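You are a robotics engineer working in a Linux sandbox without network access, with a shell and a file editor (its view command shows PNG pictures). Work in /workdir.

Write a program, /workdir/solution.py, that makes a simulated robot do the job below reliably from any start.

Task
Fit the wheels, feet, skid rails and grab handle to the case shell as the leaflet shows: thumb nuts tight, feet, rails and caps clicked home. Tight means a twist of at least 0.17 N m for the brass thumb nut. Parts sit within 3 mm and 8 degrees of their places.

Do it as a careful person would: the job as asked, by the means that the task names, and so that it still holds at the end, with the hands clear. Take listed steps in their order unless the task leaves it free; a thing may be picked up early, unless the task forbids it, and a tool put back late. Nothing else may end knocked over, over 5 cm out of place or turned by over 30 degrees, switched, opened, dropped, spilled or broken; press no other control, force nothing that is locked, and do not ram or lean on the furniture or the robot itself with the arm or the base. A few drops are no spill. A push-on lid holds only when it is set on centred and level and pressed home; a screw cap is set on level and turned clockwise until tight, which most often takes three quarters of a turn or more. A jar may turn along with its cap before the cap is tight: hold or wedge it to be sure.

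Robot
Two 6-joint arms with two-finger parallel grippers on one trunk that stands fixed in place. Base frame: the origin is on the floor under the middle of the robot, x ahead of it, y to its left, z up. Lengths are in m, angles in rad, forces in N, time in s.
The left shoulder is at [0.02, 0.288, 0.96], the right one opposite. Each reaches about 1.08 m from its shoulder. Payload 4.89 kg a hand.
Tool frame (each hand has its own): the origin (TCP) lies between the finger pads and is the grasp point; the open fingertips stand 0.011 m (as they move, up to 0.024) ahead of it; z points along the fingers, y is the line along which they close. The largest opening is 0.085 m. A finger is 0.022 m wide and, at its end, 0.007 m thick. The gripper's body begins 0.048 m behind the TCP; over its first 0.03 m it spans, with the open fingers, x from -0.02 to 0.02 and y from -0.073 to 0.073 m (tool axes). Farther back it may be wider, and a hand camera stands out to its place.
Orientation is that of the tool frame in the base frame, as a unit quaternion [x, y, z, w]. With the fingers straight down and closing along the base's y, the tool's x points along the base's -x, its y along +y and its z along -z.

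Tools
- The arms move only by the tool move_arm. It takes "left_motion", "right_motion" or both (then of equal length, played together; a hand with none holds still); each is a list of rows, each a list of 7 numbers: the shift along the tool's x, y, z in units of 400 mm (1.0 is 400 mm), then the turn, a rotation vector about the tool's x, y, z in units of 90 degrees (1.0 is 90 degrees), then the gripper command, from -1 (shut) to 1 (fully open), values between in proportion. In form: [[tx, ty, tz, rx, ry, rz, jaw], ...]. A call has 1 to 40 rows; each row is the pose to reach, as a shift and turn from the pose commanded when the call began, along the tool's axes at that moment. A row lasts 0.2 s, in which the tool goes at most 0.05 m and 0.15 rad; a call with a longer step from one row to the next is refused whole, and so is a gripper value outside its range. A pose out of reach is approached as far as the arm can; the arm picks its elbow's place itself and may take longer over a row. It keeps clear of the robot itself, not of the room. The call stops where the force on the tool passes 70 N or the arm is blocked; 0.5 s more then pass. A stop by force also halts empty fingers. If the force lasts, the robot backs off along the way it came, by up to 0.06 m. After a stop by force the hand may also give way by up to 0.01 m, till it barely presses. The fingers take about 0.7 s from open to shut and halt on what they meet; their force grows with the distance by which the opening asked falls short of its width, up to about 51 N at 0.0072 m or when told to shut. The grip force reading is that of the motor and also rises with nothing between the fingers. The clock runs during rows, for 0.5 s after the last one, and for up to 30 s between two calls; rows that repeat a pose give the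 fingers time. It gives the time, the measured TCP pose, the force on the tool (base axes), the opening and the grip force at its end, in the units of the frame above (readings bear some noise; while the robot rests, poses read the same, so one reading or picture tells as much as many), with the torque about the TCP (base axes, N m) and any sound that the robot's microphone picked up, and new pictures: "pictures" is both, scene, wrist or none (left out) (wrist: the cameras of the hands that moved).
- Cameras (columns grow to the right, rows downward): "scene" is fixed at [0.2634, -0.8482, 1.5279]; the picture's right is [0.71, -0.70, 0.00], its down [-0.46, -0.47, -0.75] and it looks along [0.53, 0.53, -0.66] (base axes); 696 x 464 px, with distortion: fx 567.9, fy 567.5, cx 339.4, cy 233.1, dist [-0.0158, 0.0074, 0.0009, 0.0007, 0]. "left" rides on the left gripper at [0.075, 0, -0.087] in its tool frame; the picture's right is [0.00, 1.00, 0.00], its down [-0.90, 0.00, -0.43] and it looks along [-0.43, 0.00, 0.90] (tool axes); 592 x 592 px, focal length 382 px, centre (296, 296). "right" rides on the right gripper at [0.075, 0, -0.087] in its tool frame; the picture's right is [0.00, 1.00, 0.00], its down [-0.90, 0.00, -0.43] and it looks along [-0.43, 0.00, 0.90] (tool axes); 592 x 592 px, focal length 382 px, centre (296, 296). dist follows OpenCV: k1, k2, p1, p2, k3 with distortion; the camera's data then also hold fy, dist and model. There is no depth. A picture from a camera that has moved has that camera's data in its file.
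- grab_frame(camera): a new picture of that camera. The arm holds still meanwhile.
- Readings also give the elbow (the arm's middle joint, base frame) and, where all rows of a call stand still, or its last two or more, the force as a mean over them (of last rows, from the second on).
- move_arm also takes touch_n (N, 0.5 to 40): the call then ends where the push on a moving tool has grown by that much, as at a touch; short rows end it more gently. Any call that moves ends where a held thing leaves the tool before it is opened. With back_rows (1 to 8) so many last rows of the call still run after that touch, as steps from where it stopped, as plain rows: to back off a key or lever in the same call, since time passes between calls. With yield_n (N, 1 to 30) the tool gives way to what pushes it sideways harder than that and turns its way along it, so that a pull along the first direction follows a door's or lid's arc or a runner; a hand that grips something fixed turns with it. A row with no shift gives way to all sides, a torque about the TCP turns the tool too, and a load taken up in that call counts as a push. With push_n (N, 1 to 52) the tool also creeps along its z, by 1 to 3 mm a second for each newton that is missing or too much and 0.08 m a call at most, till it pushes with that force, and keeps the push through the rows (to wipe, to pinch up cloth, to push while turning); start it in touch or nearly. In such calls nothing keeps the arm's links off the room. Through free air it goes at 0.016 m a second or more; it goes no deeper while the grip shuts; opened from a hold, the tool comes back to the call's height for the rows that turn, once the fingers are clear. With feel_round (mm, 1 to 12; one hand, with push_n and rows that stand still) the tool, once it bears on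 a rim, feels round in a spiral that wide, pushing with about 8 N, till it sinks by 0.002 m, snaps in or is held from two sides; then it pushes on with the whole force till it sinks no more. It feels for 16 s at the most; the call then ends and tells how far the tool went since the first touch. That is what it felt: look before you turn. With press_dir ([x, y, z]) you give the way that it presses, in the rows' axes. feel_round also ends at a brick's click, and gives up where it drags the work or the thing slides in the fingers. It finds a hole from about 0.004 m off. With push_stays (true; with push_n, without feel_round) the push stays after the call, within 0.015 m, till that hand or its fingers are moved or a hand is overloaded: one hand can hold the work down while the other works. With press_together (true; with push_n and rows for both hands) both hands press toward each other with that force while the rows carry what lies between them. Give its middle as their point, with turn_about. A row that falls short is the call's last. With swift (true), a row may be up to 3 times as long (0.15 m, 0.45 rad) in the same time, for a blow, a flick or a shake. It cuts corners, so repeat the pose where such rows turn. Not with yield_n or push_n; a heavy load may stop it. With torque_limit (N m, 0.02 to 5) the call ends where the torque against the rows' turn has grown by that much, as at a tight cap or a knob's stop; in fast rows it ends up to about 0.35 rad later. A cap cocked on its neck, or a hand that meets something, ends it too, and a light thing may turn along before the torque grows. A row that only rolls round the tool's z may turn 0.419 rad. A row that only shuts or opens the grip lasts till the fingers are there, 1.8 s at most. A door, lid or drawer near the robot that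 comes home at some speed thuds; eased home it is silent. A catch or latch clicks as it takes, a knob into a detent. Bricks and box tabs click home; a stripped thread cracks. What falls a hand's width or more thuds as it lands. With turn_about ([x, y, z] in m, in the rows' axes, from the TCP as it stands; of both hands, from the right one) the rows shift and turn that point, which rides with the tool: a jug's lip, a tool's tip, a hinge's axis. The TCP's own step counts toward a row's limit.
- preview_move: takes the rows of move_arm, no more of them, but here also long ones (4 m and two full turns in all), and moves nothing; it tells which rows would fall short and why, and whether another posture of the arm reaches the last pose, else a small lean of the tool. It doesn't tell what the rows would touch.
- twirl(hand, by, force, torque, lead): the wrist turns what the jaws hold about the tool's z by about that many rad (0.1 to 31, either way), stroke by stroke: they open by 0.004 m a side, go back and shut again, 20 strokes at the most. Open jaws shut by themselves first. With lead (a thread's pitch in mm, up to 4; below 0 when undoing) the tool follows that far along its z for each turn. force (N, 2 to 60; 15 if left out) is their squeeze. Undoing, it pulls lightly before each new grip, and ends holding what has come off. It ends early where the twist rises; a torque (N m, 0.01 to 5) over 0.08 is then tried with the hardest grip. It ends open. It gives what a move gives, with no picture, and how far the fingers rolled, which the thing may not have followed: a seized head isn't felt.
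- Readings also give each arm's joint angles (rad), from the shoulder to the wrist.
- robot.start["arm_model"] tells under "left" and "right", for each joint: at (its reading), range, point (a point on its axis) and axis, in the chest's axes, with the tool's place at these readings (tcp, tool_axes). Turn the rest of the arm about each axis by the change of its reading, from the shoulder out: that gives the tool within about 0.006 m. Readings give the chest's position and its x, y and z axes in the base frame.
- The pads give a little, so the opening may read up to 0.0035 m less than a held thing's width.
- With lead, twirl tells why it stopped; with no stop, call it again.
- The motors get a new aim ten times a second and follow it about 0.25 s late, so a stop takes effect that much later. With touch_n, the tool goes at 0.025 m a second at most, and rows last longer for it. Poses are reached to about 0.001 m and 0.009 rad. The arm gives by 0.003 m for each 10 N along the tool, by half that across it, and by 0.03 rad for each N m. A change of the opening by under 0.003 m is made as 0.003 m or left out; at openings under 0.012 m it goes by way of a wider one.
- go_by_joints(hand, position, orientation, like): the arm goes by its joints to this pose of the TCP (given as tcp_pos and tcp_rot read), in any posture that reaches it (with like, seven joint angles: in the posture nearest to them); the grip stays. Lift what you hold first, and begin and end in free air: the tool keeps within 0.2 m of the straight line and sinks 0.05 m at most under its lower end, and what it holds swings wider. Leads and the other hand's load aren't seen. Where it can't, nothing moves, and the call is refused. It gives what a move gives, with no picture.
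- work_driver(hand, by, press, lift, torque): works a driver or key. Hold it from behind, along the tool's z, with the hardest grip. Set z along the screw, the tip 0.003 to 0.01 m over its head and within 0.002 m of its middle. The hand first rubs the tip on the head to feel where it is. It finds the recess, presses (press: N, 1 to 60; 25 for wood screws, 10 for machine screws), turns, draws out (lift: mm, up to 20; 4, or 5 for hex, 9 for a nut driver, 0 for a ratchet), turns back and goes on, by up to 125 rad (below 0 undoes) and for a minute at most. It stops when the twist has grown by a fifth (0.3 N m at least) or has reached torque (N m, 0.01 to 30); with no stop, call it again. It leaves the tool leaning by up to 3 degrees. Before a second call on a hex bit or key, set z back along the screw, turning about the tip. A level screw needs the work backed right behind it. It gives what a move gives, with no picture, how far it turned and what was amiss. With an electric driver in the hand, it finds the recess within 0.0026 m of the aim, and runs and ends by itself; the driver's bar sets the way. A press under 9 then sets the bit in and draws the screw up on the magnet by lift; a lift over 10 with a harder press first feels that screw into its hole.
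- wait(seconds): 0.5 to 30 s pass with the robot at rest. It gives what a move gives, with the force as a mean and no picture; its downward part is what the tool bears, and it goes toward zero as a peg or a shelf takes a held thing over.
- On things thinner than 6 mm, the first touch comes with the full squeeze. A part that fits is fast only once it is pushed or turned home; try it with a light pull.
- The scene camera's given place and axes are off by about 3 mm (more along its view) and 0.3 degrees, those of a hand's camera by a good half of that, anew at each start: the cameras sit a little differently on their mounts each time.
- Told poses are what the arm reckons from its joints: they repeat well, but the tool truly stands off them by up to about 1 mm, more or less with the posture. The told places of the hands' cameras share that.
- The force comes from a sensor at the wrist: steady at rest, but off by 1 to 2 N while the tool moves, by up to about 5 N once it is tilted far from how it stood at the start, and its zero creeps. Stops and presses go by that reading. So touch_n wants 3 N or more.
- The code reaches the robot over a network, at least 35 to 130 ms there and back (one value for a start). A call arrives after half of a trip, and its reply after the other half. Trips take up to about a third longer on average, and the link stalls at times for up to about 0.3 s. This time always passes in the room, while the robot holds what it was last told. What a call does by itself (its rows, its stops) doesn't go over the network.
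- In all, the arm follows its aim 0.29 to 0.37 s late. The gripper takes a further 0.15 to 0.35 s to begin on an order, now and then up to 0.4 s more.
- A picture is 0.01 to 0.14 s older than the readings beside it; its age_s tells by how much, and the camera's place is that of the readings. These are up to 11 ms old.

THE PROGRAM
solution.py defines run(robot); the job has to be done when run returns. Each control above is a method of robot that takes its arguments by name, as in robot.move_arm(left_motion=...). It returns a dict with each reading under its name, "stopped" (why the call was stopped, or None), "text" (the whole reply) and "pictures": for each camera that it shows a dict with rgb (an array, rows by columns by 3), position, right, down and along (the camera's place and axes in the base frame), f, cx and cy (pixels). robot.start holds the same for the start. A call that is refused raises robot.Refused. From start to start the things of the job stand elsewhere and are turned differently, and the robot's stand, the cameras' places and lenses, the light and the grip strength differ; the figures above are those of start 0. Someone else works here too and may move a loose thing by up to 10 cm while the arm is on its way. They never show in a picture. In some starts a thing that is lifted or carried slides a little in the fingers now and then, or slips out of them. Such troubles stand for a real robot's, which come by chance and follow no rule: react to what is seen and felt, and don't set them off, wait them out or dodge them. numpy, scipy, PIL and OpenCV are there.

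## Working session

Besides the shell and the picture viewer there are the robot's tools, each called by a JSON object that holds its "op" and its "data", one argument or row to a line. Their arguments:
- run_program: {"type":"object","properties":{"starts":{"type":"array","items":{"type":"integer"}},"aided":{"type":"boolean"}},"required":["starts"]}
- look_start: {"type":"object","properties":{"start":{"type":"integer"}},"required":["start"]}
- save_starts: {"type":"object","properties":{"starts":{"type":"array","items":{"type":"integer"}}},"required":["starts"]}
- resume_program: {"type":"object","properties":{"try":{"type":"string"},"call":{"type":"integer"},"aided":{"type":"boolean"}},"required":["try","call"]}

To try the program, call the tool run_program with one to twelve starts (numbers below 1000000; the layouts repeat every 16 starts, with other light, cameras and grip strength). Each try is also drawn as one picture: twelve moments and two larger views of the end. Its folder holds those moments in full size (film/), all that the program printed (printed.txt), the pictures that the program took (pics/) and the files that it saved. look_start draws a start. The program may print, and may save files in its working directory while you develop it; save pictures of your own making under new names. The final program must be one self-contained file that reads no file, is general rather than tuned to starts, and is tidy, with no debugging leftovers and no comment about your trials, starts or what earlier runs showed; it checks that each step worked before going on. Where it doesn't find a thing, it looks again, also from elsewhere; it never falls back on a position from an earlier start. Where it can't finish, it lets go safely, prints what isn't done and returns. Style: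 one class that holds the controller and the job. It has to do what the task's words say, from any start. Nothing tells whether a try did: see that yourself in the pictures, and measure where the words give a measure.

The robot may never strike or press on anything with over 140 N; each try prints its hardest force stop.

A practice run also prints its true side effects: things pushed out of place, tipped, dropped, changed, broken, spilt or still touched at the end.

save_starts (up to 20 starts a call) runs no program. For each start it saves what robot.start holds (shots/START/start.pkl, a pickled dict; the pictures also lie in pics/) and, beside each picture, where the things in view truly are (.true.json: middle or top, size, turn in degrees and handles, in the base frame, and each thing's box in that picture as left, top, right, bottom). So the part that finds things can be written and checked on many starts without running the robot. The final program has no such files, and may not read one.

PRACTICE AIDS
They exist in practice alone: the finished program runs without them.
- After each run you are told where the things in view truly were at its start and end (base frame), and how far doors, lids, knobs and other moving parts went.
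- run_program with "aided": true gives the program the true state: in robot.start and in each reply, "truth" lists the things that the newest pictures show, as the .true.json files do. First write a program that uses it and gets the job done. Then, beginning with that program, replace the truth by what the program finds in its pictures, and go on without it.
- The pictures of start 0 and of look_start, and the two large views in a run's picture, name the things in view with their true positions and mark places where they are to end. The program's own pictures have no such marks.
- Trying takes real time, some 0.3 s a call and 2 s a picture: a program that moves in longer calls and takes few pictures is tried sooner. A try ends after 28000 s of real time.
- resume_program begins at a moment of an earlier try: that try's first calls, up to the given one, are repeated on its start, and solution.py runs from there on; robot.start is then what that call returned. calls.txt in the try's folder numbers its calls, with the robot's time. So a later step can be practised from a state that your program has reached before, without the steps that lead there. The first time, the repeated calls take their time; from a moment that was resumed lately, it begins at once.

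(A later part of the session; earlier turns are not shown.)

```bash
cd /workdir; cat > lg.sh <<'E'
#!/bin/bash
# lg.sh run width: the notable lines of a run
grep -v "6dof\|shell shell\|^    \|   press\|stroke\|twist\| off \|in hand\|seen \|gripped\|fitted .* e0\|torque grew\|shell fits\|=====\|mount\|duel\|identified\|missing \[\]\|move_arm" runs/$1/log.txt | sed 's/np.float64//g; s/; the commanded pose is now the measured one//; s/stopped in row/row/' | cut -c1-${2:-170}
E
for s in 33 42 45 39; do echo "== $s"; ./lg.sh 023_start$s 170 | awk '/no place to look/{c++} c<2' | tail -22; done
```

```text
== 33
[25 100s] plan housing right 0.384 lean 15.0
Setback: the fingers met something beside the housing
[45 182s] missing [('housing', 1)]
[49 199s] identify housing [0.77 0.21 0.76] [0.] 0.84/0.86[-0. -0.  1.] 0.81/0.81[ 0. -0. -1.] 0.74/0.73[ 1.  0. -0.] 0.73/0.73[ 1.  0. -0.]
[49 199s] plan housing right 0.441 lean 15.0
[65 254s] down housing row 19 TOUCH [0.29 0.27 0.86]
[68 259s] berth [ 0.79 -0.06] 96.311 4.995 []
[75 278s] slid None
[78 285s] berth [ 0.77 -0.06] 94.308 4.199 []
[83 297s] slid None
[86 304s] berth [ 0.78 -0.06] 92.52 3.438 []
[86 304s] plan wheel right 0.02 lean 0.0
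[97 335s] down wheel row 5 TOUCH [ 0.28 -0.58  2.17]
[100 339s] plan wheel right 0.165 lean 10.0
[112 368s] down wheel row 5 TOUCH [-0.03  0.04  1.98]
[115 373s] plan keeper left 0.276 lean 0.0
DROP keeper [0.95 0.27 0.87]
Setback: dropped on purpose
[137 459s] missing [('keeper', 1)]
Setback: no place to look from
[149 513s] missing [('keeper', 1)]
[154 532s] identify keeper [1.2  0.44 0.79] [0.]
== 42
[12 49s] plan housing left 0.001 lean 0.0
DROP housing [0.83 0.11 0.87]
Setback: dropped on purpose
[31 138s] missing [('housing', 1)]
[34 155s] identify housing [0.83 0.11 0.79] [0.   0.04] 0.85/0.86[ 0. -0.  1.] 0.82/0.82[-0. -0. -1.] 0.62/0.60[1. 0. 0.] 0.61/0.59[ 1. -0. -0.] 0.28/0.28[1. 0. 0.]
[34 155s] plan housing left 0.002 lean 0.0
[45 191s] down housing None [0.14 0.27 0.36]
[48 195s] plan housing right 0.197 lean 10.0
Setback: the fingers missed the housing
[70 281s] missing [('housing', 1), ('rail', 2)]
[74 299s] identify housing [0.78 0.25 0.75] [0.] 0.84/0.86[-0. -0.  1.] 0.82/0.82[ 0. -0. -1.] 0.74/0.70[ 1. -0. -0.] 0.72/0.69[ 1.  0. -0.]
Setback: no place to look from
[88 359s] missing [('rail', 2)]
[93 377s] identify rail [1.19 0.46 0.79] [0.]
== 45
[12 50s] missing [('foot', 1)]
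[17 90s] identify foot [ 1.08 -0.13  0.75] [0.] 0.77/0.79[ 1.  -0.  -0.1] 0.54/0.54[ 1.  -0.  -0.1] 0.35/0.35[ 1.  -0.  -0.1] 0.33/0.35[ 1.   0.  -0.1] 0.28/0.30[ 1.  -0.
[17 90s] plan housing left 0.118 lean 5.0
DROP housing [0.89 0.16 0.88]
Setback: dropped on purpose
[39 180s] missing [('housing', 1)]
[42 196s] identify housing [0.91 0.15 0.76] [0.   0.03] 0.31/0.19[ 1. -0. -0.] 0.31/0.19[1. 0. 0.]
Setback: no place to look from
[56 256s] missing [('housing', 1)]
[59 273s] identify housing [0.89 0.15 0.79] [0.   0.04] 0.36/0.36[ 1.  -0.1  0.1] 0.31/0.31[ 1. -0. -0.]
== 39
Setback: the right hand was stopped: row 10 (right hand): the held thing left the tool
[85 357s] missing [('housing', 1), ('thumb nut', 2)]
[89 375s] identify housing [0.83 0.26 0.76] [0.] 0.81/0.81[ 1. -0. -0.] 0.79/0.79[1. 0. 0.] 0.57/0.59[0. 0. 1.] 0.58/0.58[-0.  0. -1.] 0.18/0.20[-0.  0.  1.]
[94 399s] identify thumb nut [ 0.7  -0.33  0.75] [0.   0.03] 0.78/0.68[-0. -0.  1.] 0.63/0.51[-1.   0.1 -0.2] 0.63/0.51[ 0.9  0.3 -0.3] 0.61/0.49[1. 0. 0.]
[98 416s] identify thumb nut [ 0.68 -0.48  0.76] [0.] 0.84/0.86[ 0. -0.  1.] 0.76/0.70[-0. -0. -1.] 0.55/0.55[ 1. -0.  0.] 0.45/0.45[1. 0. 0.]
[98 416s] berth [0.74 0.01] 93.198 5.179 []
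[104 445s] slid None
[107 453s] berth [0.74 0.01] 100.17 3.169 []
[107 453s] shift housing left 3.073 from [-1.  0. -0.] to [ 0. -1.  0.] tilt 30.0
[118 496s] set down housing [0.8  0.3  0.81] [ 0. -1.  0.] -1.5 -0.481
[124 515s] identify housing [0.82 0.3  0.81] [0.] 0.75/0.75[-0.  1. -0.] 0.75/0.75[0. 1. 0.] 0.30/0.30[1. 0. 0.] 0.30/0.30[ 1.  0. -0.] 0.23/0.22[ 1. -0. -0.]
[124 515s] shift housing left 1.71 from [ 0. -1. -0.] to [ 0. -1.  0.] tilt 35.0
[132 543s] set down housing [0.76 0.47 0.81] [ 0. -1.  0.] -1.5 -0.232
[137 561s] identify housing [0.76 0.45 0.81] [0.] 0.77/0.72[-0.  1. -0.] 0.76/0.70[0. 1. 0.] 0.29/0.26[ 1. -0.  0.] 0.28/0.24[1. 0. 0.] 0.29/0.17[1. 0. 0.]
[137 561s] shift housing left 2.963 from [-0.  1. -0.] to [0. 0. 1.] tilt 40.0
Setback: the left hand was stopped: row 6 (left hand): the held thing left the tool
[159 649s] missing [('housing', 1), ('rail', 1)]
[163 667s] identify housing [0.73 0.29 0.76] [0.] 0.78/0.78[ 1. -0. -0.] 0.75/0.75[1. 0. 0.] 0.58/0.60[-0.  0.  1.] 0.58/0.58[ 0.  0. -1.]
[166 680s] identify rail [1.2  0.36 0.79] [0.]
Setback: no place to look from
[180 740s] missing [('rail', 1)]
[185 760s] identify rail [1.22 0.33 0.79] [0.]
```

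```bash
cd /workdir && for s in 36; do echo "== $s"; ./lg.sh 023_start$s 150 | grep -v "down \(thumb\|wheel\|rail\)\|plan thumb" | head -100; done
```

```text
== 36
[12 50s] missing [('thumb nut', 1)]
[16 84s] identify thumb nut [ 0.69 -0.26  0.79] [0.] 0.76/0.78[ 0. -0.  1.] 0.69/0.64[-0.  0. -1.] 0.52/0.52[ 1. -0.  0.] 0.48/0.48[ 1. -0. -0.]
[16 84s] plan housing left 0.013 lean 0.0
DROP housing [ 0.67 -0.06  0.82]
Setback: dropped on purpose
[40 173s] missing [('housing', 1), ('thumb nut', 1)]
[45 197s] identify housing [ 0.63 -0.1   0.76] [0.] 0.76/0.76[1. 0. 0.] 0.73/0.73[ 1. -0. -0.] 0.54/0.56[-0.  0.  1.] 0.55/0.55[ 0.  0. -1.] 0.26/0.25
[49 218s] identify thumb nut [ 0.69 -0.28  0.75] [0.] 0.73/0.75[-0.  0.  1.] 0.65/0.57[-0. -0. -1.] 0.41/0.41[ 1. -0.  0.] 0.41/0.32[ 1.   0.1 -0.1] 0
[49 218s] plan housing left 0.402 lean 10.0
[61 258s] down housing None [ 0.33 -0.16 -0.72]
[64 263s] berth [ 0.77 -0.05] -84.504 5.446 ['thumb nut']
[64 263s] shift thumb nut right 0.0 from [ 0. -0.  1.] to [0. 0. 1.] tilt 0.0
[78 310s] identify thumb nut [ 0.82 -0.61  0.75] [0.] 0.74/0.76[-0.  0.  1.] 0.68/0.59[-0. -0. -1.] 0.52/0.46[ 1. -0. -0.] 0.39/0.39[ 1.  -0.  -0.1]
[78 310s] berth [ 0.73 -0.07] -84.504 3.794 ['housing']
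[78 310s] shift housing right 0.036 from [1. 0. 0.] to [1. 0. 0.] tilt 0.0
[87 343s] set down housing [ 0.66 -0.45  0.76] [1. 0. 0.] -1.5 0.284
[93 362s] identify housing [ 0.68 -0.45  0.76] [0.] 0.82/0.82[ 1. -0.  0.] 0.78/0.78[ 1.  0. -0.] 0.55/0.57[0. 0. 1.] 0.55/0.55[-0. -0. -1.] 0.52/0.52
[93 362s] berth [ 0.73 -0.07] -84.504 1.794 []
[101 397s] slid row 6 TOUCH
[104 406s] berth [ 0.73 -0.07] -83.072 2.035 []
[110 425s] slid None
[113 434s] berth [ 0.75 -0.07] -79.438 1.068 []
[113 434s] shift housing right 2.841 from [-1.  0.  0.] to [ 0. -1.  0.] tilt 50.0
Setback: the right hand was stopped: row 5 (right hand): the held thing left the tool
[132 508s] missing [('housing', 1), ('handle', 1)]
[136 527s] identify housing [ 0.74 -0.47  0.75] [0.] 0.69/0.69[-0.3  0.  -1. ] 0.30/0.30[ 1. -0. -0.] 0.29/0.29[1. 0. 0.] 0.24/0.26[ 0. -0.  1.] 0.32/
[140 548s] identify handle [ 0.78 -0.49  0.75] [0.   0.02] 0.67/0.69[-0.  0.  1.] 0.36/0.36[ 0.  -0.1 -1. ] 0.40/0.28[-0.   1.  -0.2] 0.27/0.27[-0.  0
[140 548s] shift thumb nut right 0.46 from [ 0. -0.  1.] to [0. 0. 1.] tilt 0.0
[154 597s] identify thumb nut [ 0.7  -0.62  0.75] [0.] 0.67/0.69[0. 0. 1.] 0.58/0.50[ 0. -0. -1.] 0.34/0.34[ 1. -0. -0.] 0.36/0.28[ 1.   0.1 -0.1] 0.3
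[154 597s] shift handle right 0.015 from [-0.  0.  1.] to [0. 0. 1.] tilt 0.0
[162 623s] set down handle [ 0.82 -0.56  0.74] [0. 0. 1.] -1.5 2.985
[168 642s] identify handle [ 0.82 -0.56  0.76] [0.] 0.65/0.67[-0.  0.  1.] 0.35/0.33[-0.   1.  -0.1] 0.33/0.29[-0. -0. -1.] 0.25/0.25[-0.  0. -1.] 0.2
[168 642s] shift cap right 0.005 from [-0. -0.  1.] to [0. 0. 1.] tilt 0.0
[176 671s] set down cap [ 0.82 -0.38  0.74] [0. 0. 1.] -1.462 0.32
[181 685s] identify cap [ 0.82 -0.38  0.75] [0.] 0.80/0.82[ 0. -0.  1.] 0.76/0.71[ 0. -0. -1.] 0.68/0.68[ 1. -0. -0.] 0.66/0.66[ 1. -0. -0.]
[181 685s] shift foot right 0.023 from [ 1.    0.   -0.06] to [ 1.    0.   -0.06] tilt 1.738
[188 706s] set down foot [ 0.87 -0.48  0.76] [ 1.    0.   -0.06] -1.5 0.836
[193 722s] identify foot [ 0.84 -0.48  0.75] [0.] 0.74/0.76[ 1.   0.  -0.1] 0.59/0.47[1.  0.1 0.2] 0.38/0.40[ 0.9 -0.4 -0. ] 0.34/0.36[ 1.   0.  -0.1]
[193 722s] shift cap right 0.0 from [ 0. -0.  1.] to [0. 0. 1.] tilt 0.0
[201 748s] set down cap [ 0.84 -0.4   0.74] [0. 0. 1.] -1.5 0.346
[207 764s] identify cap [ 0.84 -0.4   0.75] [0.] 0.81/0.83[ 0. -0.  1.] 0.78/0.71[-0. -0. -1.] 0.67/0.67[1. 0. 0.] 0.65/0.65[ 1. -0. -0.]
[207 764s] shift foot right 0.005 from [ 1.    0.   -0.06] to [ 1.    0.   -0.06] tilt 1.738
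[215 788s] set down foot [ 0.87 -0.48  0.76] [ 1.    0.   -0.06] -1.267 0.067
[220 804s] identify foot [ 0.84 -0.48  0.75] [0.] 0.72/0.74[ 1.  -0.  -0.1] 0.61/0.49[ 0.9 -0.4  0.2] 0.37/0.39[ 1.  -0.2 -0. ] 0.33/0.35[ 1.   0.  -0
[220 804s] shift foot right 0.005 from [ 1.   -0.   -0.06] to [ 1.    0.   -0.06] tilt 1.738
[228 829s] set down foot [ 0.87 -0.48  0.76] [ 1.    0.   -0.06] -1.5 0.413
[233 844s] identify foot [ 0.84 -0.48  0.75] [0.] 0.73/0.75[ 1.   0.  -0.1] 0.63/0.51[ 1.  -0.2  0.2] 0.36/0.38[ 1.  -0.2 -0. ] 0.33/0.35[ 1.  -0.  -0
Setback: no way to bring the housing to its seat
[246 901s] missing [('housing', 1), ('thumb nut', 1)]
[250 921s] identify housing [ 0.72 -0.45  0.76] [0.] 0.84/0.84[-0.  0. -1.] 0.81/0.83[0. 0. 1.] 0.69/0.67[ 1. -0.  0.] 0.67/0.67[ 1.  0. -0.]
[254 940s] identify thumb nut [ 0.69 -0.29  0.75] [0.] 0.73/0.75[0. 0. 1.] 0.66/0.57[-0.  0. -1.] 0.37/0.37[1. 0. 0.] 0.39/0.27[ 1.  -0.1 -0.1] 0.38/0
Setback: no way to bring the housing to its seat
[267 996s] plan wheel right 0.03 lean 0.0
[283 1038s] plan wheel right 0.056 lean 0.0
[296 1071s] plan keeper left 0.102 lean 0.0
[307 1107s] down keeper None [-0.19 -0.11  3.5 ]
[310 1112s] shift keeper left 0.0 from [ 0. -0.  1.] to [0. 0. 1.] tilt 0.0
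[317 1132s] set down keeper [0.74 0.19 0.74] [0. 0. 1.] 2.288 2.078
[322 1148s] identify keeper [0.74 0.19 0.74] [0.] 0.86/0.88[0. 0. 1.] 0.32/0.22[0. 0. 1.]
[322 1148s] shift keeper left 0.3 from [-0. -0.  1.] to [0. 0. 1.] tilt 0.0
[330 1172s] set down keeper [0.74 0.19 0.74] [0. 0. 1.] -0.961 -0.273
[335 1188s] identify keeper [0.74 0.19 0.74] [0.] 0.87/0.89[ 0. -0.  1.]
[335 1188s] shift keeper left 0.3 from [-0.  0.  1.] to [0. 0. 1.] tilt 0.0
[343 1210s] set down keeper [0.74 0.19 0.74] [0. 0. 1.] -0.631 0.016
[348 1226s] identify keeper [0.74 0.19 0.74] [0.] 0.88/0.90[ 0. -0.  1.] 0.36/0.26[0. 0. 1.]
[348 1226s] shift keeper left 0.3 from [-0.  0.  1.] to [0. 0. 1.] tilt 0.0
[356 1249s] set down keeper [0.74 0.19 0.74] [0. 0. 1.] -0.608 -0.004
[361 1265s] identify keeper [0.74 0.19 0.74] [0.] 0.87/0.89[0. 0. 1.]
[361 1265s] shift keeper left 0.3 from [-0. -0.  1.] to [0. 0. 1.] tilt 0.0
[369 1287s] set down keeper [0.74 0.19 0.74] [0. 0. 1.] -0.005 0.44
[374 1302s] identify keeper [0.74 0.19 0.74] [0.] 0.88/0.90[ 0. -0.  1.]
[374 1302s] shift keeper left 0.3 from [-0.  0.  1.] to [0. 0. 1.] tilt 0.0
[382 1325s] set down keeper [0.74 0.19 0.74] [0. 0. 1.] -1.094 -0.002
[387 1340s] identify keeper [0.74 0.19 0.74] [0.] 0.87/0.89[ 0. -0.  1.] 0.35/0.25[-0. -0.  1.]
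[387 1340s] shift keeper left 0.3 from [-0.  0.  1.] to [0. 0. 1.] tilt 0.0
[395 1363s] set down keeper [0.74 0.19 0.74] [0. 0. 1.] -0.939 -0.067
[400 1379s] identify keeper [0.74 0.19 0.74] [0.] 0.88/0.90[0. 0. 1.]
[400 1379s] shift keeper left 0.3 from [-0. -0.  1.] to [0. 0. 1.] tilt 0.0
[408 1402s] set down keeper [0.74 0.19 0.74] [0. 0. 1.] -1.116 -0.417
[413 1417s] identify keeper [0.74 0.19 0.74] [0.] 0.87/0.89[-0. -0.  1.]
Setback: no way to bring the keeper to its seat
Setback: no way to bring the keeper to its seat
[439 1532s] missing [('thumb nut', 1)]
[443 1552s] identify thumb nut [ 0.69 -0.28  0.75] [0.] 0.73/0.75[ 0. -0.  1.] 0.67/0.58[-0.  0. -1.] 0.42/0.42[ 1.  0. -0.] 0.37/0.37[ 1.   0.1 -0. ]
Setback: no way to bring the keeper to its seat
[456 1609s] missing [('thumb nut', 1)]
[460 1628s] identify thumb nut [ 0.69 -0.62  0.75] [0.] 0.72/0.74[0. 0. 1.] 0.63/0.55[-0.  0. -1.] 0.41/0.41[ 1.  -0.1  0. ] 0.43/0.35[ 1.  -0.1  0.1]
Setback: no way to bring the keeper to its seat
[473 1684s] missing [('thumb nut', 1)]
[477 1705s] identify thumb nut [ 0.7  -0.29  0.75] [0.] 0.69/0.71[ 0. -0.  1.] 0.64/0.54[ 0. -0. -1.] 0.41/0.40[ 1.  0. -0.] 0.36/0.35[ 1.  -0.1 -0.1]
Setback: no way to bring the keeper to its seat
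[490 1760s] missing [('thumb nut', 2)]
[494 1780s] identify thumb nut [ 0.7  -0.62  0.75] [0.] 0.72/0.74[0. 0. 1.] 0.63/0.56[-0.  0. -1.] 0.37/0.37[ 1. -0. -0.] 0.43/0.35[1.  0.2 0.1] 0.36/
[498 1797s] identify thumb nut [ 0.69 -0.29  0.75] [0.] 0.70/0.72[ 0. -0.  1.] 0.63/0.54[-0. -0. -1.] 0.48/0.40[1. 0. 0.] 0.33/0.32[1. 0. 0.]
[705 2346s] shift foot right 1.503 from [ 0.96  0.26 -0.06] to [ 1.    0.   -0.06] tilt 15.061
Setback: the right hand was stopped: row 8 (right hand): the held thing left the tool
[724 2418s] missing [('foot', 1)]
[729 2442s] identify foot [ 1.03 -0.56  0.75] [0.] 0.76/0.78[ 1.  -0.  -0.1] 0.60/0.50[1.  0.1 0.1] 0.42/0.44[ 1.   0.  -0.1] 0.27/0.29[ 1.   0.  -0.1
[729 2442s] shift foot right 0.053 from [ 1.    0.   -0.06] to [ 1.    0.   -0.06] tilt 1.738
[738 2472s] set down foot [0.65 0.16 0.76] [ 1.    0.   -0.06] -1.321 0.222
```

```bash
cd /workdir && for s in 37 41 47; do echo "== $s"; ./lg.sh 023_start$s 150 | awk '/DROP keeper/{c=1} c{c++} c<7' | grep -v "^\[.*down .* None"; done
```

```text
== 37
[12 50s] plan housing left 0.005 lean 0.0
DROP housing [0.79 0.16 0.88]
Setback: dropped on purpose
[31 138s] missing [('housing', 1)]
[35 156s] identify housing [0.81 0.17 0.76] [0.] 0.39/0.27[1. 0. 0.] 0.38/0.26[ 1. -0. -0.] 0.36/0.24[-0.1 -0.  -1. ]
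[39 175s] identify housing [0.88 0.16 0.75] [0.   0.02] 0.38/0.26[ 1.   0.  -0.1] 0.35/0.23[ 1. -0.  0.]
[45 200s] identify housing [ 1.07 -0.13  0.79] [0.   0.06]
[45 200s] plan housing left 0.009 lean 0.0
Setback: the fingers met something beside the housing
[63 276s] missing [('housing', 2)]
[67 294s] identify housing [0.81 0.17 0.76] [0.] 0.41/0.29[-0.2 -0.  -1. ] 0.37/0.25[1. 0. 0.] 0.37/0.25[ 1.  0. -0.] 0.33/0.23[-0. -0.  1.]
[71 314s] identify housing [0.67 0.44 0.75] [0.] 0.80/0.82[ 0. -0.  1.] 0.79/0.79[-0. -0. -1.] 0.67/0.67[ 1. -0. -0.] 0.65/0.65[1. 0. 0.] 0.24/0.24[-0
[75 334s] identify housing [0.88 0.19 0.75] [0.   0.02]
[80 353s] identify housing [0.98 0.17 0.75] [0.   0.02]
[80 353s] plan housing left 0.009 lean 0.0
[90 380s] down housing row 19 TOUCH [0.11 0.23 0.6 ]
Setback: no housing is to be seen
[106 442s] missing [('housing', 1)]
[110 459s] identify housing [0.81 0.17 0.76] [0.] 0.42/0.30[ 1. -0.  0.] 0.38/0.26[1. 0. 0.] 0.36/0.24[-0.1 -0.  -1. ] 0.28/0.16[-0.  0. -1.]
[114 479s] identify housing [0.88 0.19 0.75] [0.   0.02]
[118 489s] identify housing [1.17 0.58 0.79] [0.]
Setback: no housing is to be seen
[133 549s] missing [('housing', 1)]
[137 567s] identify housing [0.81 0.17 0.76] [0.] 0.38/0.26[ 1.  0. -0.] 0.36/0.24[-0.  0. -1.] 0.34/0.22[ 1. -0. -0.] 0.30/0.18[ 0. -0. -1.]
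[141 586s] identify housing [0.88 0.19 0.75] [0.   0.02]
[145 598s] identify housing [1.13 0.56 0.79] [0.]
[145 598s] berth [ 0.72 -0.05] -90.588 7.83 ['thumb nut']
[145 598s] shift thumb nut right 0.0 from [-0.  0.  1.] to [0. 0. 1.] tilt 0.0
Setback: the right hand was stopped: row 8 (right hand): the held thing left the tool
[166 677s] missing [('housing', 1), ('thumb nut', 1)]
[170 695s] identify housing [0.81 0.17 0.76] [0.] 0.41/0.29[ 1.  -0.   0.1] 0.36/0.24[-0.1 -0.  -1. ] 0.34/0.22[ 1.  0. -0.] 0.29/0.17[-0.  0. -1.]
[174 714s] identify housing [0.88 0.19 0.75] [0.   0.02]
[180 738s] identify housing [ 1.06 -0.12  0.79] [0.   0.06]
[184 755s] identify thumb nut [ 0.71 -0.07  0.75] [0.   0.04] 0.78/0.78[-0. -0. -1.] 0.85/0.77[-0.  0.  1.] 0.50/0.45[ 1.  0. -0.] 0.39/0.39[ 1. -0. -
[184 755s] berth [ 0.72 -0.05] -90.452 7.83 ['thumb nut']
[184 755s] shift thumb nut right 0.568 from [-0. -0. -1.] to [-0.  0. -1.] tilt 0.0
[192 779s] set down thumb nut [ 0.71 -0.51  0.75] [-0.  0. -1.] -1.305 -1.088
[198 795s] identify thumb nut [ 0.71 -0.51  0.75] [0.] 0.79/0.79[-0. -0. -1.] 0.81/0.74[-0. -0.  1.] 0.54/0.50[ 1.  -0.1  0.2] 0.58/0.48[ 1.  -0.1 -0.
[198 795s] berth [ 0.72 -0.07] -90.452 6.549 ['cap']
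[198 795s] shift cap right 0.0 from [ 0. -0.  1.] to [0. 0. 1.] tilt 0.0
[206 818s] set down cap [ 0.78 -0.59  0.74] [0. 0. 1.] -1.5 -0.301
[212 833s] identify cap [ 0.78 -0.59  0.75] [0.] 0.91/0.93[-0. -0.  1.] 0.86/0.80[-0. -0. -1.] 0.69/0.69[ 1. -0. -0.] 0.72/0.68[ 1.  0. -0.]
[212 833s] berth [ 0.72 -0.07] -90.452 4.549 []
[221 865s] slid None
[224 872s] berth [ 0.73 -0.07] -88.845 3.58 []
[224 872s] plan wheel right 0.0 lean 0.0
Setback: the wheel is not at its seat
[254 971s] missing [('housing', 1), ('wheel', 1)]
[258 988s] identify housing [0.8  0.17 0.76] [0.] 0.44/0.34[0.2 0.  1. ] 0.44/0.32[ 1.   0.  -0.1] 0.43/0.31[-0.2  0.  -1. ] 0.41/0.29[ 1.  -0.1  0.2]
[263 1014s] identify housing [ 0.78 -0.2   0.81] [0.   0.04]
[269 1040s] identify housing [0.98 0.18 0.75] [0.   0.02]
[274 1063s] identify wheel [ 0.76 -0.2   0.83] [0.04] 0.81/0.83[ 1.  0. -0.] 0.67/0.69[ 1. -0. -0.] 0.35/0.37[ 1.   0.2 -0. ] 0.31/0.31[ 0.3 -0.   1. 
[274 1063s] plan wheel right 0.0 lean 0.0
[288 1098s] plan wheel right 0.003 lean 0.0
[299 1128s] down wheel row 5 TOUCH [ 0.8  -0.05  1.33]
[302 1133s] plan keeper left 0.101 lean 0.0
DROP keeper [0.9  0.16 0.87]
Setback: dropped on purpose
[323 1217s] missing [('housing', 1), ('keeper', 1)]
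[327 1234s] identify housing [0.8  0.17 0.76] [0.] 0.44/0.34[0.2 0.  1. ] 0.43/0.31[-0.2  0.  -1. ] 0.39/0.27[ 1.   0.1 -0.2] 0.38/0.26[ 1.  -0.   0.2
[332 1257s] identify housing [ 1.06 -0.11  0.79] [0.   0.06]
== 41
[12 49s] plan housing left 0.001 lean 0.0
DROP housing [0.71 0.3  0.87]
Setback: dropped on purpose
[32 137s] missing [('housing', 1)]
[36 155s] identify housing [0.72 0.38 0.75] [0.] 0.78/0.78[1. 0. 0.] 0.75/0.75[ 1. -0.  0.] 0.57/0.59[ 0. -0.  1.] 0.56/0.56[-0. -0. -1.] 0.41/0.41[1.
[36 155s] plan housing left 0.014 lean 0.0
[51 202s] berth [0.74 0.02] 80.559 8.415 ['foot', 'rail', 'thumb nut']
[51 202s] shift foot right 0.017 from [ 1.   -0.   -0.06] to [ 1.    0.   -0.06] tilt 3.262
[59 231s] set down foot [ 0.81 -0.56  0.76] [ 1.    0.   -0.06] -1.5 0.292
[64 245s] identify foot [ 0.84 -0.56  0.75] [0.] 0.75/0.77[ 1.  -0.  -0.1] 0.59/0.49[1.  0.3 0.1] 0.31/0.31[0. 0. 1.] 0.38/0.30[ 1.  -0.  -0.1] 0.28/0
[64 245s] berth [0.74 0.02] 80.559 6.415 ['rail', 'thumb nut']
[64 245s] shift rail left 0.022 from [ 0. -0.  1.] to [0. 0. 1.] tilt 0.0
[74 282s] set down rail [0.76 0.51 0.74] [0. 0. 1.] -1.5 0.643
[79 298s] identify rail [0.76 0.51 0.75] [0.] 0.83/0.85[-0. -0.  1.] 0.84/0.82[ 1.  -0.   0.1] 0.78/0.77[ 1. -0. -0.] 0.76/0.71[ 0. -0. -1.] 0.53/0.55
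[79 298s] berth [0.74 0.02] 80.559 4.415 ['thumb nut']
[79 298s] shift thumb nut right 0.0 from [ 0. -0.  1.] to [0. 0. 1.] tilt 0.0
[88 332s] set down thumb nut [ 0.76 -0.26  0.74] [0. 0. 1.] -0.064 0.6
[93 346s] identify thumb nut [ 0.76 -0.26  0.75] [0.] 0.84/0.86[0. 0. 1.] 0.75/0.69[-0. -0. -1.] 0.50/0.50[ 1. -0. -0.] 0.45/0.45[1.  0.1 0.2] 0.41/0.
[93 346s] berth [0.74 0.02] 80.559 2.415 []
[102 383s] slid None
[105 390s] berth [0.74 0.02] 84.23 1.798 []
[110 403s] slid None
[113 410s] berth [0.74 0.03] 86.073 1.025 []
[113 410s] shift housing left 2.832 from [-1. -0.  0.] to [ 0. -1.  0.] tilt 50.0
[121 435s] set down housing [0.71 0.35 0.81] [ 0. -1.  0.] -1.5 0.293
[126 452s] identify housing [0.73 0.37 0.81] [0.] 0.44/0.44[0. 1. 0.] 0.44/0.44[-0.  1. -0.] 0.28/0.28[ 1.  0. -0.] 0.28/0.28[1. 0. 0.] 0.26/0.26[ 1. 
Setback: the housing is not where it was set down
[140 512s] missing [('housing', 1)]
[144 530s] identify housing [0.73 0.36 0.79] [0.] 0.49/0.49[0. 1. 0.] 0.48/0.48[-0.  1. -0.] 0.26/0.26[ 1. -0.  0.] 0.27/0.25[1. 0. 0.] 0.26/0.24[ 1. 
Setback: no place to look from
[158 590s] missing [('housing', 1)]
[162 607s] identify housing [0.73 0.37 0.79] [0.] 0.49/0.49[-0.  1.  0.] 0.48/0.48[ 0.  1. -0.] 0.27/0.27[ 1. -0.  0.] 0.27/0.27[ 1.  0. -0.] 0.27/0.2
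Setback: no place to look from
[176 667s] missing [('housing', 1)]
[180 684s] identify housing [0.73 0.36 0.79] [0.] 0.50/0.50[0. 1. 0.] 0.49/0.49[-0.  1. -0.] 0.27/0.27[ 1. -0.  0.] 0.27/0.27[ 1. -0. -0.] 0.26/0.25[1
[184 704s] identify housing [0.75 0.49 0.79] [0.   0.01]
[188 721s] identify housing [0.71 0.17 0.83] [0.   0.04 0.08] 0.79/0.69[-0. -0.  1.] 0.76/0.64[ 0. -0. -1.] 0.61/0.49[ 1. -0. -0.] 0.61/0.49[ 1. -0.  
[188 721s] plan wheel right 0.02 lean 0.0
DROP wheel [ 0.96 -0.33  0.88]
Setback: dropped on purpose
[211 805s] missing [('housing', 1), ('wheel', 1)]
[215 822s] identify housing [0.73 0.37 0.79] [0.] 0.46/0.46[-0.  1.  0.] 0.46/0.46[ 0.  1. -0.] 0.27/0.27[1. 0. 0.] 0.27/0.27[ 1. -0. -0.] 0.27/0.22[ 
[219 843s] identify housing [0.7  0.17 0.83] [0.   0.04 0.08] 0.76/0.66[0. 0. 1.] 0.74/0.62[ 0. -0. -1.] 0.59/0.47[ 1. -0. -0.] 0.56/0.44[1. 0. 0.] 0.
[222 859s] identify housing [0.98 0.62 0.79] [0.]
[228 885s] identify wheel [ 0.99 -0.46  0.75] [0.] 0.73/0.72[ 0.  -0.1  1. ] 0.46/0.41[ 0.2 -0.   1. ] 0.42/0.37[1. 0. 0.] 0.32/0.34[ 1. -0. -0.] 0.34
[228 885s] plan wheel right 0.026 lean 0.0
Setback: the wheel is not at its seat
[258 984s] missing [('housing', 1), ('wheel', 1)]
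[262 1001s] identify housing [0.77 0.41 0.76] [0.] 0.71/0.71[ 0. -0. -1.] 0.69/0.71[-0. -0.  1.] 0.70/0.69[1. 0. 0.] 0.69/0.69[ 1. -0. -0.] 0.19/0.21[
[268 1029s] identify wheel [ 0.71 -0.11  0.83] [0.04] 0.75/0.77[ 1. -0. -0.] 0.74/0.76[ 1.  -0.1 -0. ] 0.33/0.33[0.4 0.1 0.9] 0.30/0.32[ 1. -0.  0.] 0
[268 1029s] plan wheel right 0.002 lean 0.0
[281 1063s] shift wheel right 2.923 from [-0.03 -0.06 -1.  ] to [-1.  0. -0.] tilt 43.53
[290 1096s] set down wheel [ 0.66 -0.19  0.77] [-1.  0. -0.] -1.5 0.029
[295 1113s] identify wheel [ 0.66 -0.19  0.77] [0.] 0.77/0.79[ 1.  0. -0.] 0.46/0.48[ 1.  -0.1 -0. ] 0.42/0.41[ 0.3 -0.   1. ] 0.42/0.39[ 0.3 -0.   1.
[295 1113s] plan wheel left 0.021 lean 0.0
[307 1158s] down wheel row 5 TOUCH [ 0.08 -0.26  1.46]
[310 1163s] plan keeper left 0.1 lean 0.0
DROP keeper [0.75 0.17 0.87]
Setback: dropped on purpose
[332 1241s] missing [('keeper', 1)]
Setback: no place to look from
[344 1294s] missing [('keeper', 1)]
== 47
[12 51s] plan housing left 0.012 lean 0.0
DROP housing [ 0.69 -0.02  0.87]
Setback: dropped on purpose
[32 144s] missing [('housing', 1)]
[37 170s] identify housing [ 0.72 -0.01  0.81] [0.04] 0.70/0.70[1.  0.  0.3] 0.64/0.63[ 1.  -0.  -0.3] 0.56/0.55[-0.2 -0.  -1. ] 0.47/0.37[ 0.1 -0.   
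[37 170s] shift housing left 0.008 from [0. 0. 1.] to [0. 0. 1.] tilt 0.0
[45 208s] set down housing [0.71 0.16 0.74] [0. 0. 1.] -1.5 0.116
[50 224s] identify housing [0.71 0.16 0.76] [0.] 0.76/0.78[-0.  0.  1.] 0.75/0.72[ 1. -0.  0.] 0.72/0.72[ 0. -0. -1.] 0.74/0.71[ 1.  0. -0.]
[50 224s] plan housing right 1.811 lean 35.0
[67 281s] down housing row 19 TOUCH [ 0.62 -0.04  0.73]
[70 285s] berth [ 0.75 -0.02] 99.625 6.048 ['foot', 'cap']
[70 285s] berth [ 0.71 -0.  ] 89.625 6.102 ['foot', 'cap']
[70 285s] berth [0.71 0.08] 89.625 6.106 []
[76 310s] slid None
[79 318s] berth [0.73 0.05] 112.288 0.221 []
[79 318s] shift cap right 0.0 from [ 0. -0.  1.] to [0. 0. 1.] tilt 0.0
[87 344s] set down cap [ 0.84 -0.35  0.74] [0. 0. 1.] -1.5 0.2
[92 359s] identify cap [ 0.84 -0.35  0.75] [0.] 0.86/0.88[ 0. -0.  1.] 0.81/0.79[-0. -0. -1.] 0.71/0.70[ 1.   0.1 -0.1] 0.70/0.68[ 1.  0. -0.]
[92 359s] shift thumb nut right 0.0 from [0. 0. 1.] to [0. 0. 1.] tilt 0.0
Setback: the fingers missed the thumb nut
[110 429s] missing [('housing', 1), ('thumb nut', 1)]
[114 447s] identify housing [0.72 0.16 0.81] [0.04] 0.81/0.69[1. 0. 0.] 0.77/0.65[ 1. -0. -0.] 0.58/0.48[0. 0. 1.] 0.58/0.46[-0.  0. -1.]
[119 471s] identify thumb nut [ 0.63 -0.29  0.76] [0.] 0.80/0.82[-0. -0.  1.] 0.68/0.61[-0.  0. -1.] 0.55/0.55[1. 0. 0.] 0.47/0.44[ 1.   0.  -0.2] 0.3
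[119 471s] shift rail left 0.001 from [-0.  0.  1.] to [0. 0. 1.] tilt 0.0
[128 503s] set down rail [0.66 0.29 0.74] [0. 0. 1.] -1.5 0.524
[133 518s] identify rail [0.66 0.29 0.75] [0.] 0.80/0.79[-0.1 -0.   1. ] 0.75/0.71[ 1. -0. -0.] 0.76/0.68[ 1.  -0.   0.1] 0.65/0.63[-0.1 -0.   1. ] 0.
[133 518s] shift rail left 0.226 from [-0.07 -0.    1.  ] to [0. 0. 1.] tilt 4.082
[141 545s] set down rail [0.66 0.29 0.74] [0. 0. 1.] -1.384 0.092
[146 560s] identify rail [0.66 0.29 0.75] [0.] 0.79/0.81[-0.  0.  1.] 0.77/0.75[ 1.  -0.  -0.1] 0.70/0.69[ 0.2  0.  -1. ] 0.74/0.67[ 1.  -0.   0.1] 0.
[146 560s] shift rail left 0.0 from [-0.  0.  1.] to [0. 0. 1.] tilt 0.0
[154 588s] set down rail [0.66 0.29 0.74] [0. 0. 1.] -1.5 0.153
[159 603s] identify rail [0.66 0.29 0.75] [0.] 0.78/0.78[-0. -0.  1.] 0.75/0.75[ 1.  -0.   0.3] 0.73/0.73[ 1. -0. -0.] 0.72/0.71[ 0.2 -0.  -1. ] 0.59/
[159 603s] shift rail left 0.14 from [-0.04 -0.    1.  ] to [0. 0. 1.] tilt 2.571
[167 631s] set down rail [0.66 0.29 0.74] [0. 0. 1.] -1.068 0.087
[172 646s] identify rail [0.66 0.29 0.75] [0.] 0.82/0.81[-0.1 -0.   1. ] 0.71/0.65[ 1.   0.  -0.1] 0.73/0.64[ 0.1 -0.  -1. ] 0.63/0.62[-0.1  0.   1. ]
[172 646s] shift rail left 0.402 from [0.1  0.01 1.  ] to [0. 0. 1.] tilt 5.726
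[180 673s] set down rail [0.66 0.29 0.74] [0. 0. 1.] -1.5 0.539
[185 688s] identify rail [0.66 0.29 0.75] [0.] 0.80/0.81[-0.1 -0.   1. ] 0.81/0.77[ 1.   0.  -0.1] 0.73/0.65[ 0.1 -0.  -1. ] 0.64/0.64[-0.1 -0.   1. ]
[185 688s] shift rail left 0.414 from [-1.   -0.   -0.09] to [-1. -0.  0.] tilt 5.061
[193 716s] set down rail [0.66 0.28 0.75] [-1. -0.  0.] -1.5 0.602
[198 731s] identify rail [0.66 0.29 0.75] [0.] 0.79/0.79[-0.1 -0.   1. ] 0.81/0.77[ 1.   0.  -0.1] 0.74/0.64[ 1.  -0.   0.1] 0.66/0.62[ 1.   0.  -0.1]
Setback: no way to bring the housing to its seat
[212 793s] missing [('thumb nut', 1)]
[216 814s] identify thumb nut [ 0.64 -0.31  0.75] [0.] 0.82/0.84[ 0. -0.  1.] 0.68/0.66[-0.  0. -1.] 0.55/0.51[1. 0. 0.] 0.48/0.39[ 1.  -0.1 -0.2] 0.3
Setback: no way to bring the housing to its seat
[229 871s] plan wheel right 0.413 lean 15.0
DROP wheel [ 1.04 -0.37  0.86]
Setback: dropped on purpose
[251 952s] missing [('wheel', 1), ('thumb nut', 1)]
[256 980s] identify wheel [ 0.94 -0.18  0.75] [0.] 0.84/0.83[0.3 0.2 0.9] 0.63/0.60[0.3 0.2 0.9] 0.57/0.57[0.2 0.1 1. ] 0.50/0.50[ 0.2 -0.   1. ] 0.43
[260 1002s] identify thumb nut [ 0.95 -0.2   0.75] [0.   0.04] 0.37/0.25[-0.1  0.2  1. ]
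[260 1002s] plan wheel right 0.579 lean 25.0
[273 1036s] down wheel row 5 TOUCH [ 0.11 -0.09  1.71]
[276 1041s] shift wheel right 2.837 from [ 0.28 -0.19 -0.94] to [ 1.  0. -0.] tilt 25.896
[286 1073s] set down wheel [ 0.65 -0.16  0.77] [ 1.  0. -0.] -1.5 0.569
[292 1094s] identify wheel [ 0.65 -0.16  0.77] [0.] 0.77/0.79[ 1. -0. -0.] 0.64/0.66[ 1.  -0.1  0. ] 0.38/0.40[ 1.  -0.1 -0. ] 0.32/0.34[ 1.  0. -0.] 
[292 1094s] plan wheel right 0.001 lean 0.0
[306 1133s] plan keeper left 0.129 lean 0.0
DROP keeper [ 0.82 -0.    0.87]
Setback: dropped on purpose
[330 1225s] missing [('keeper', 1), ('thumb nut', 2)]
Setback: no place to look from
[342 1282s] missing [('keeper', 1), ('thumb nut', 2)]
```

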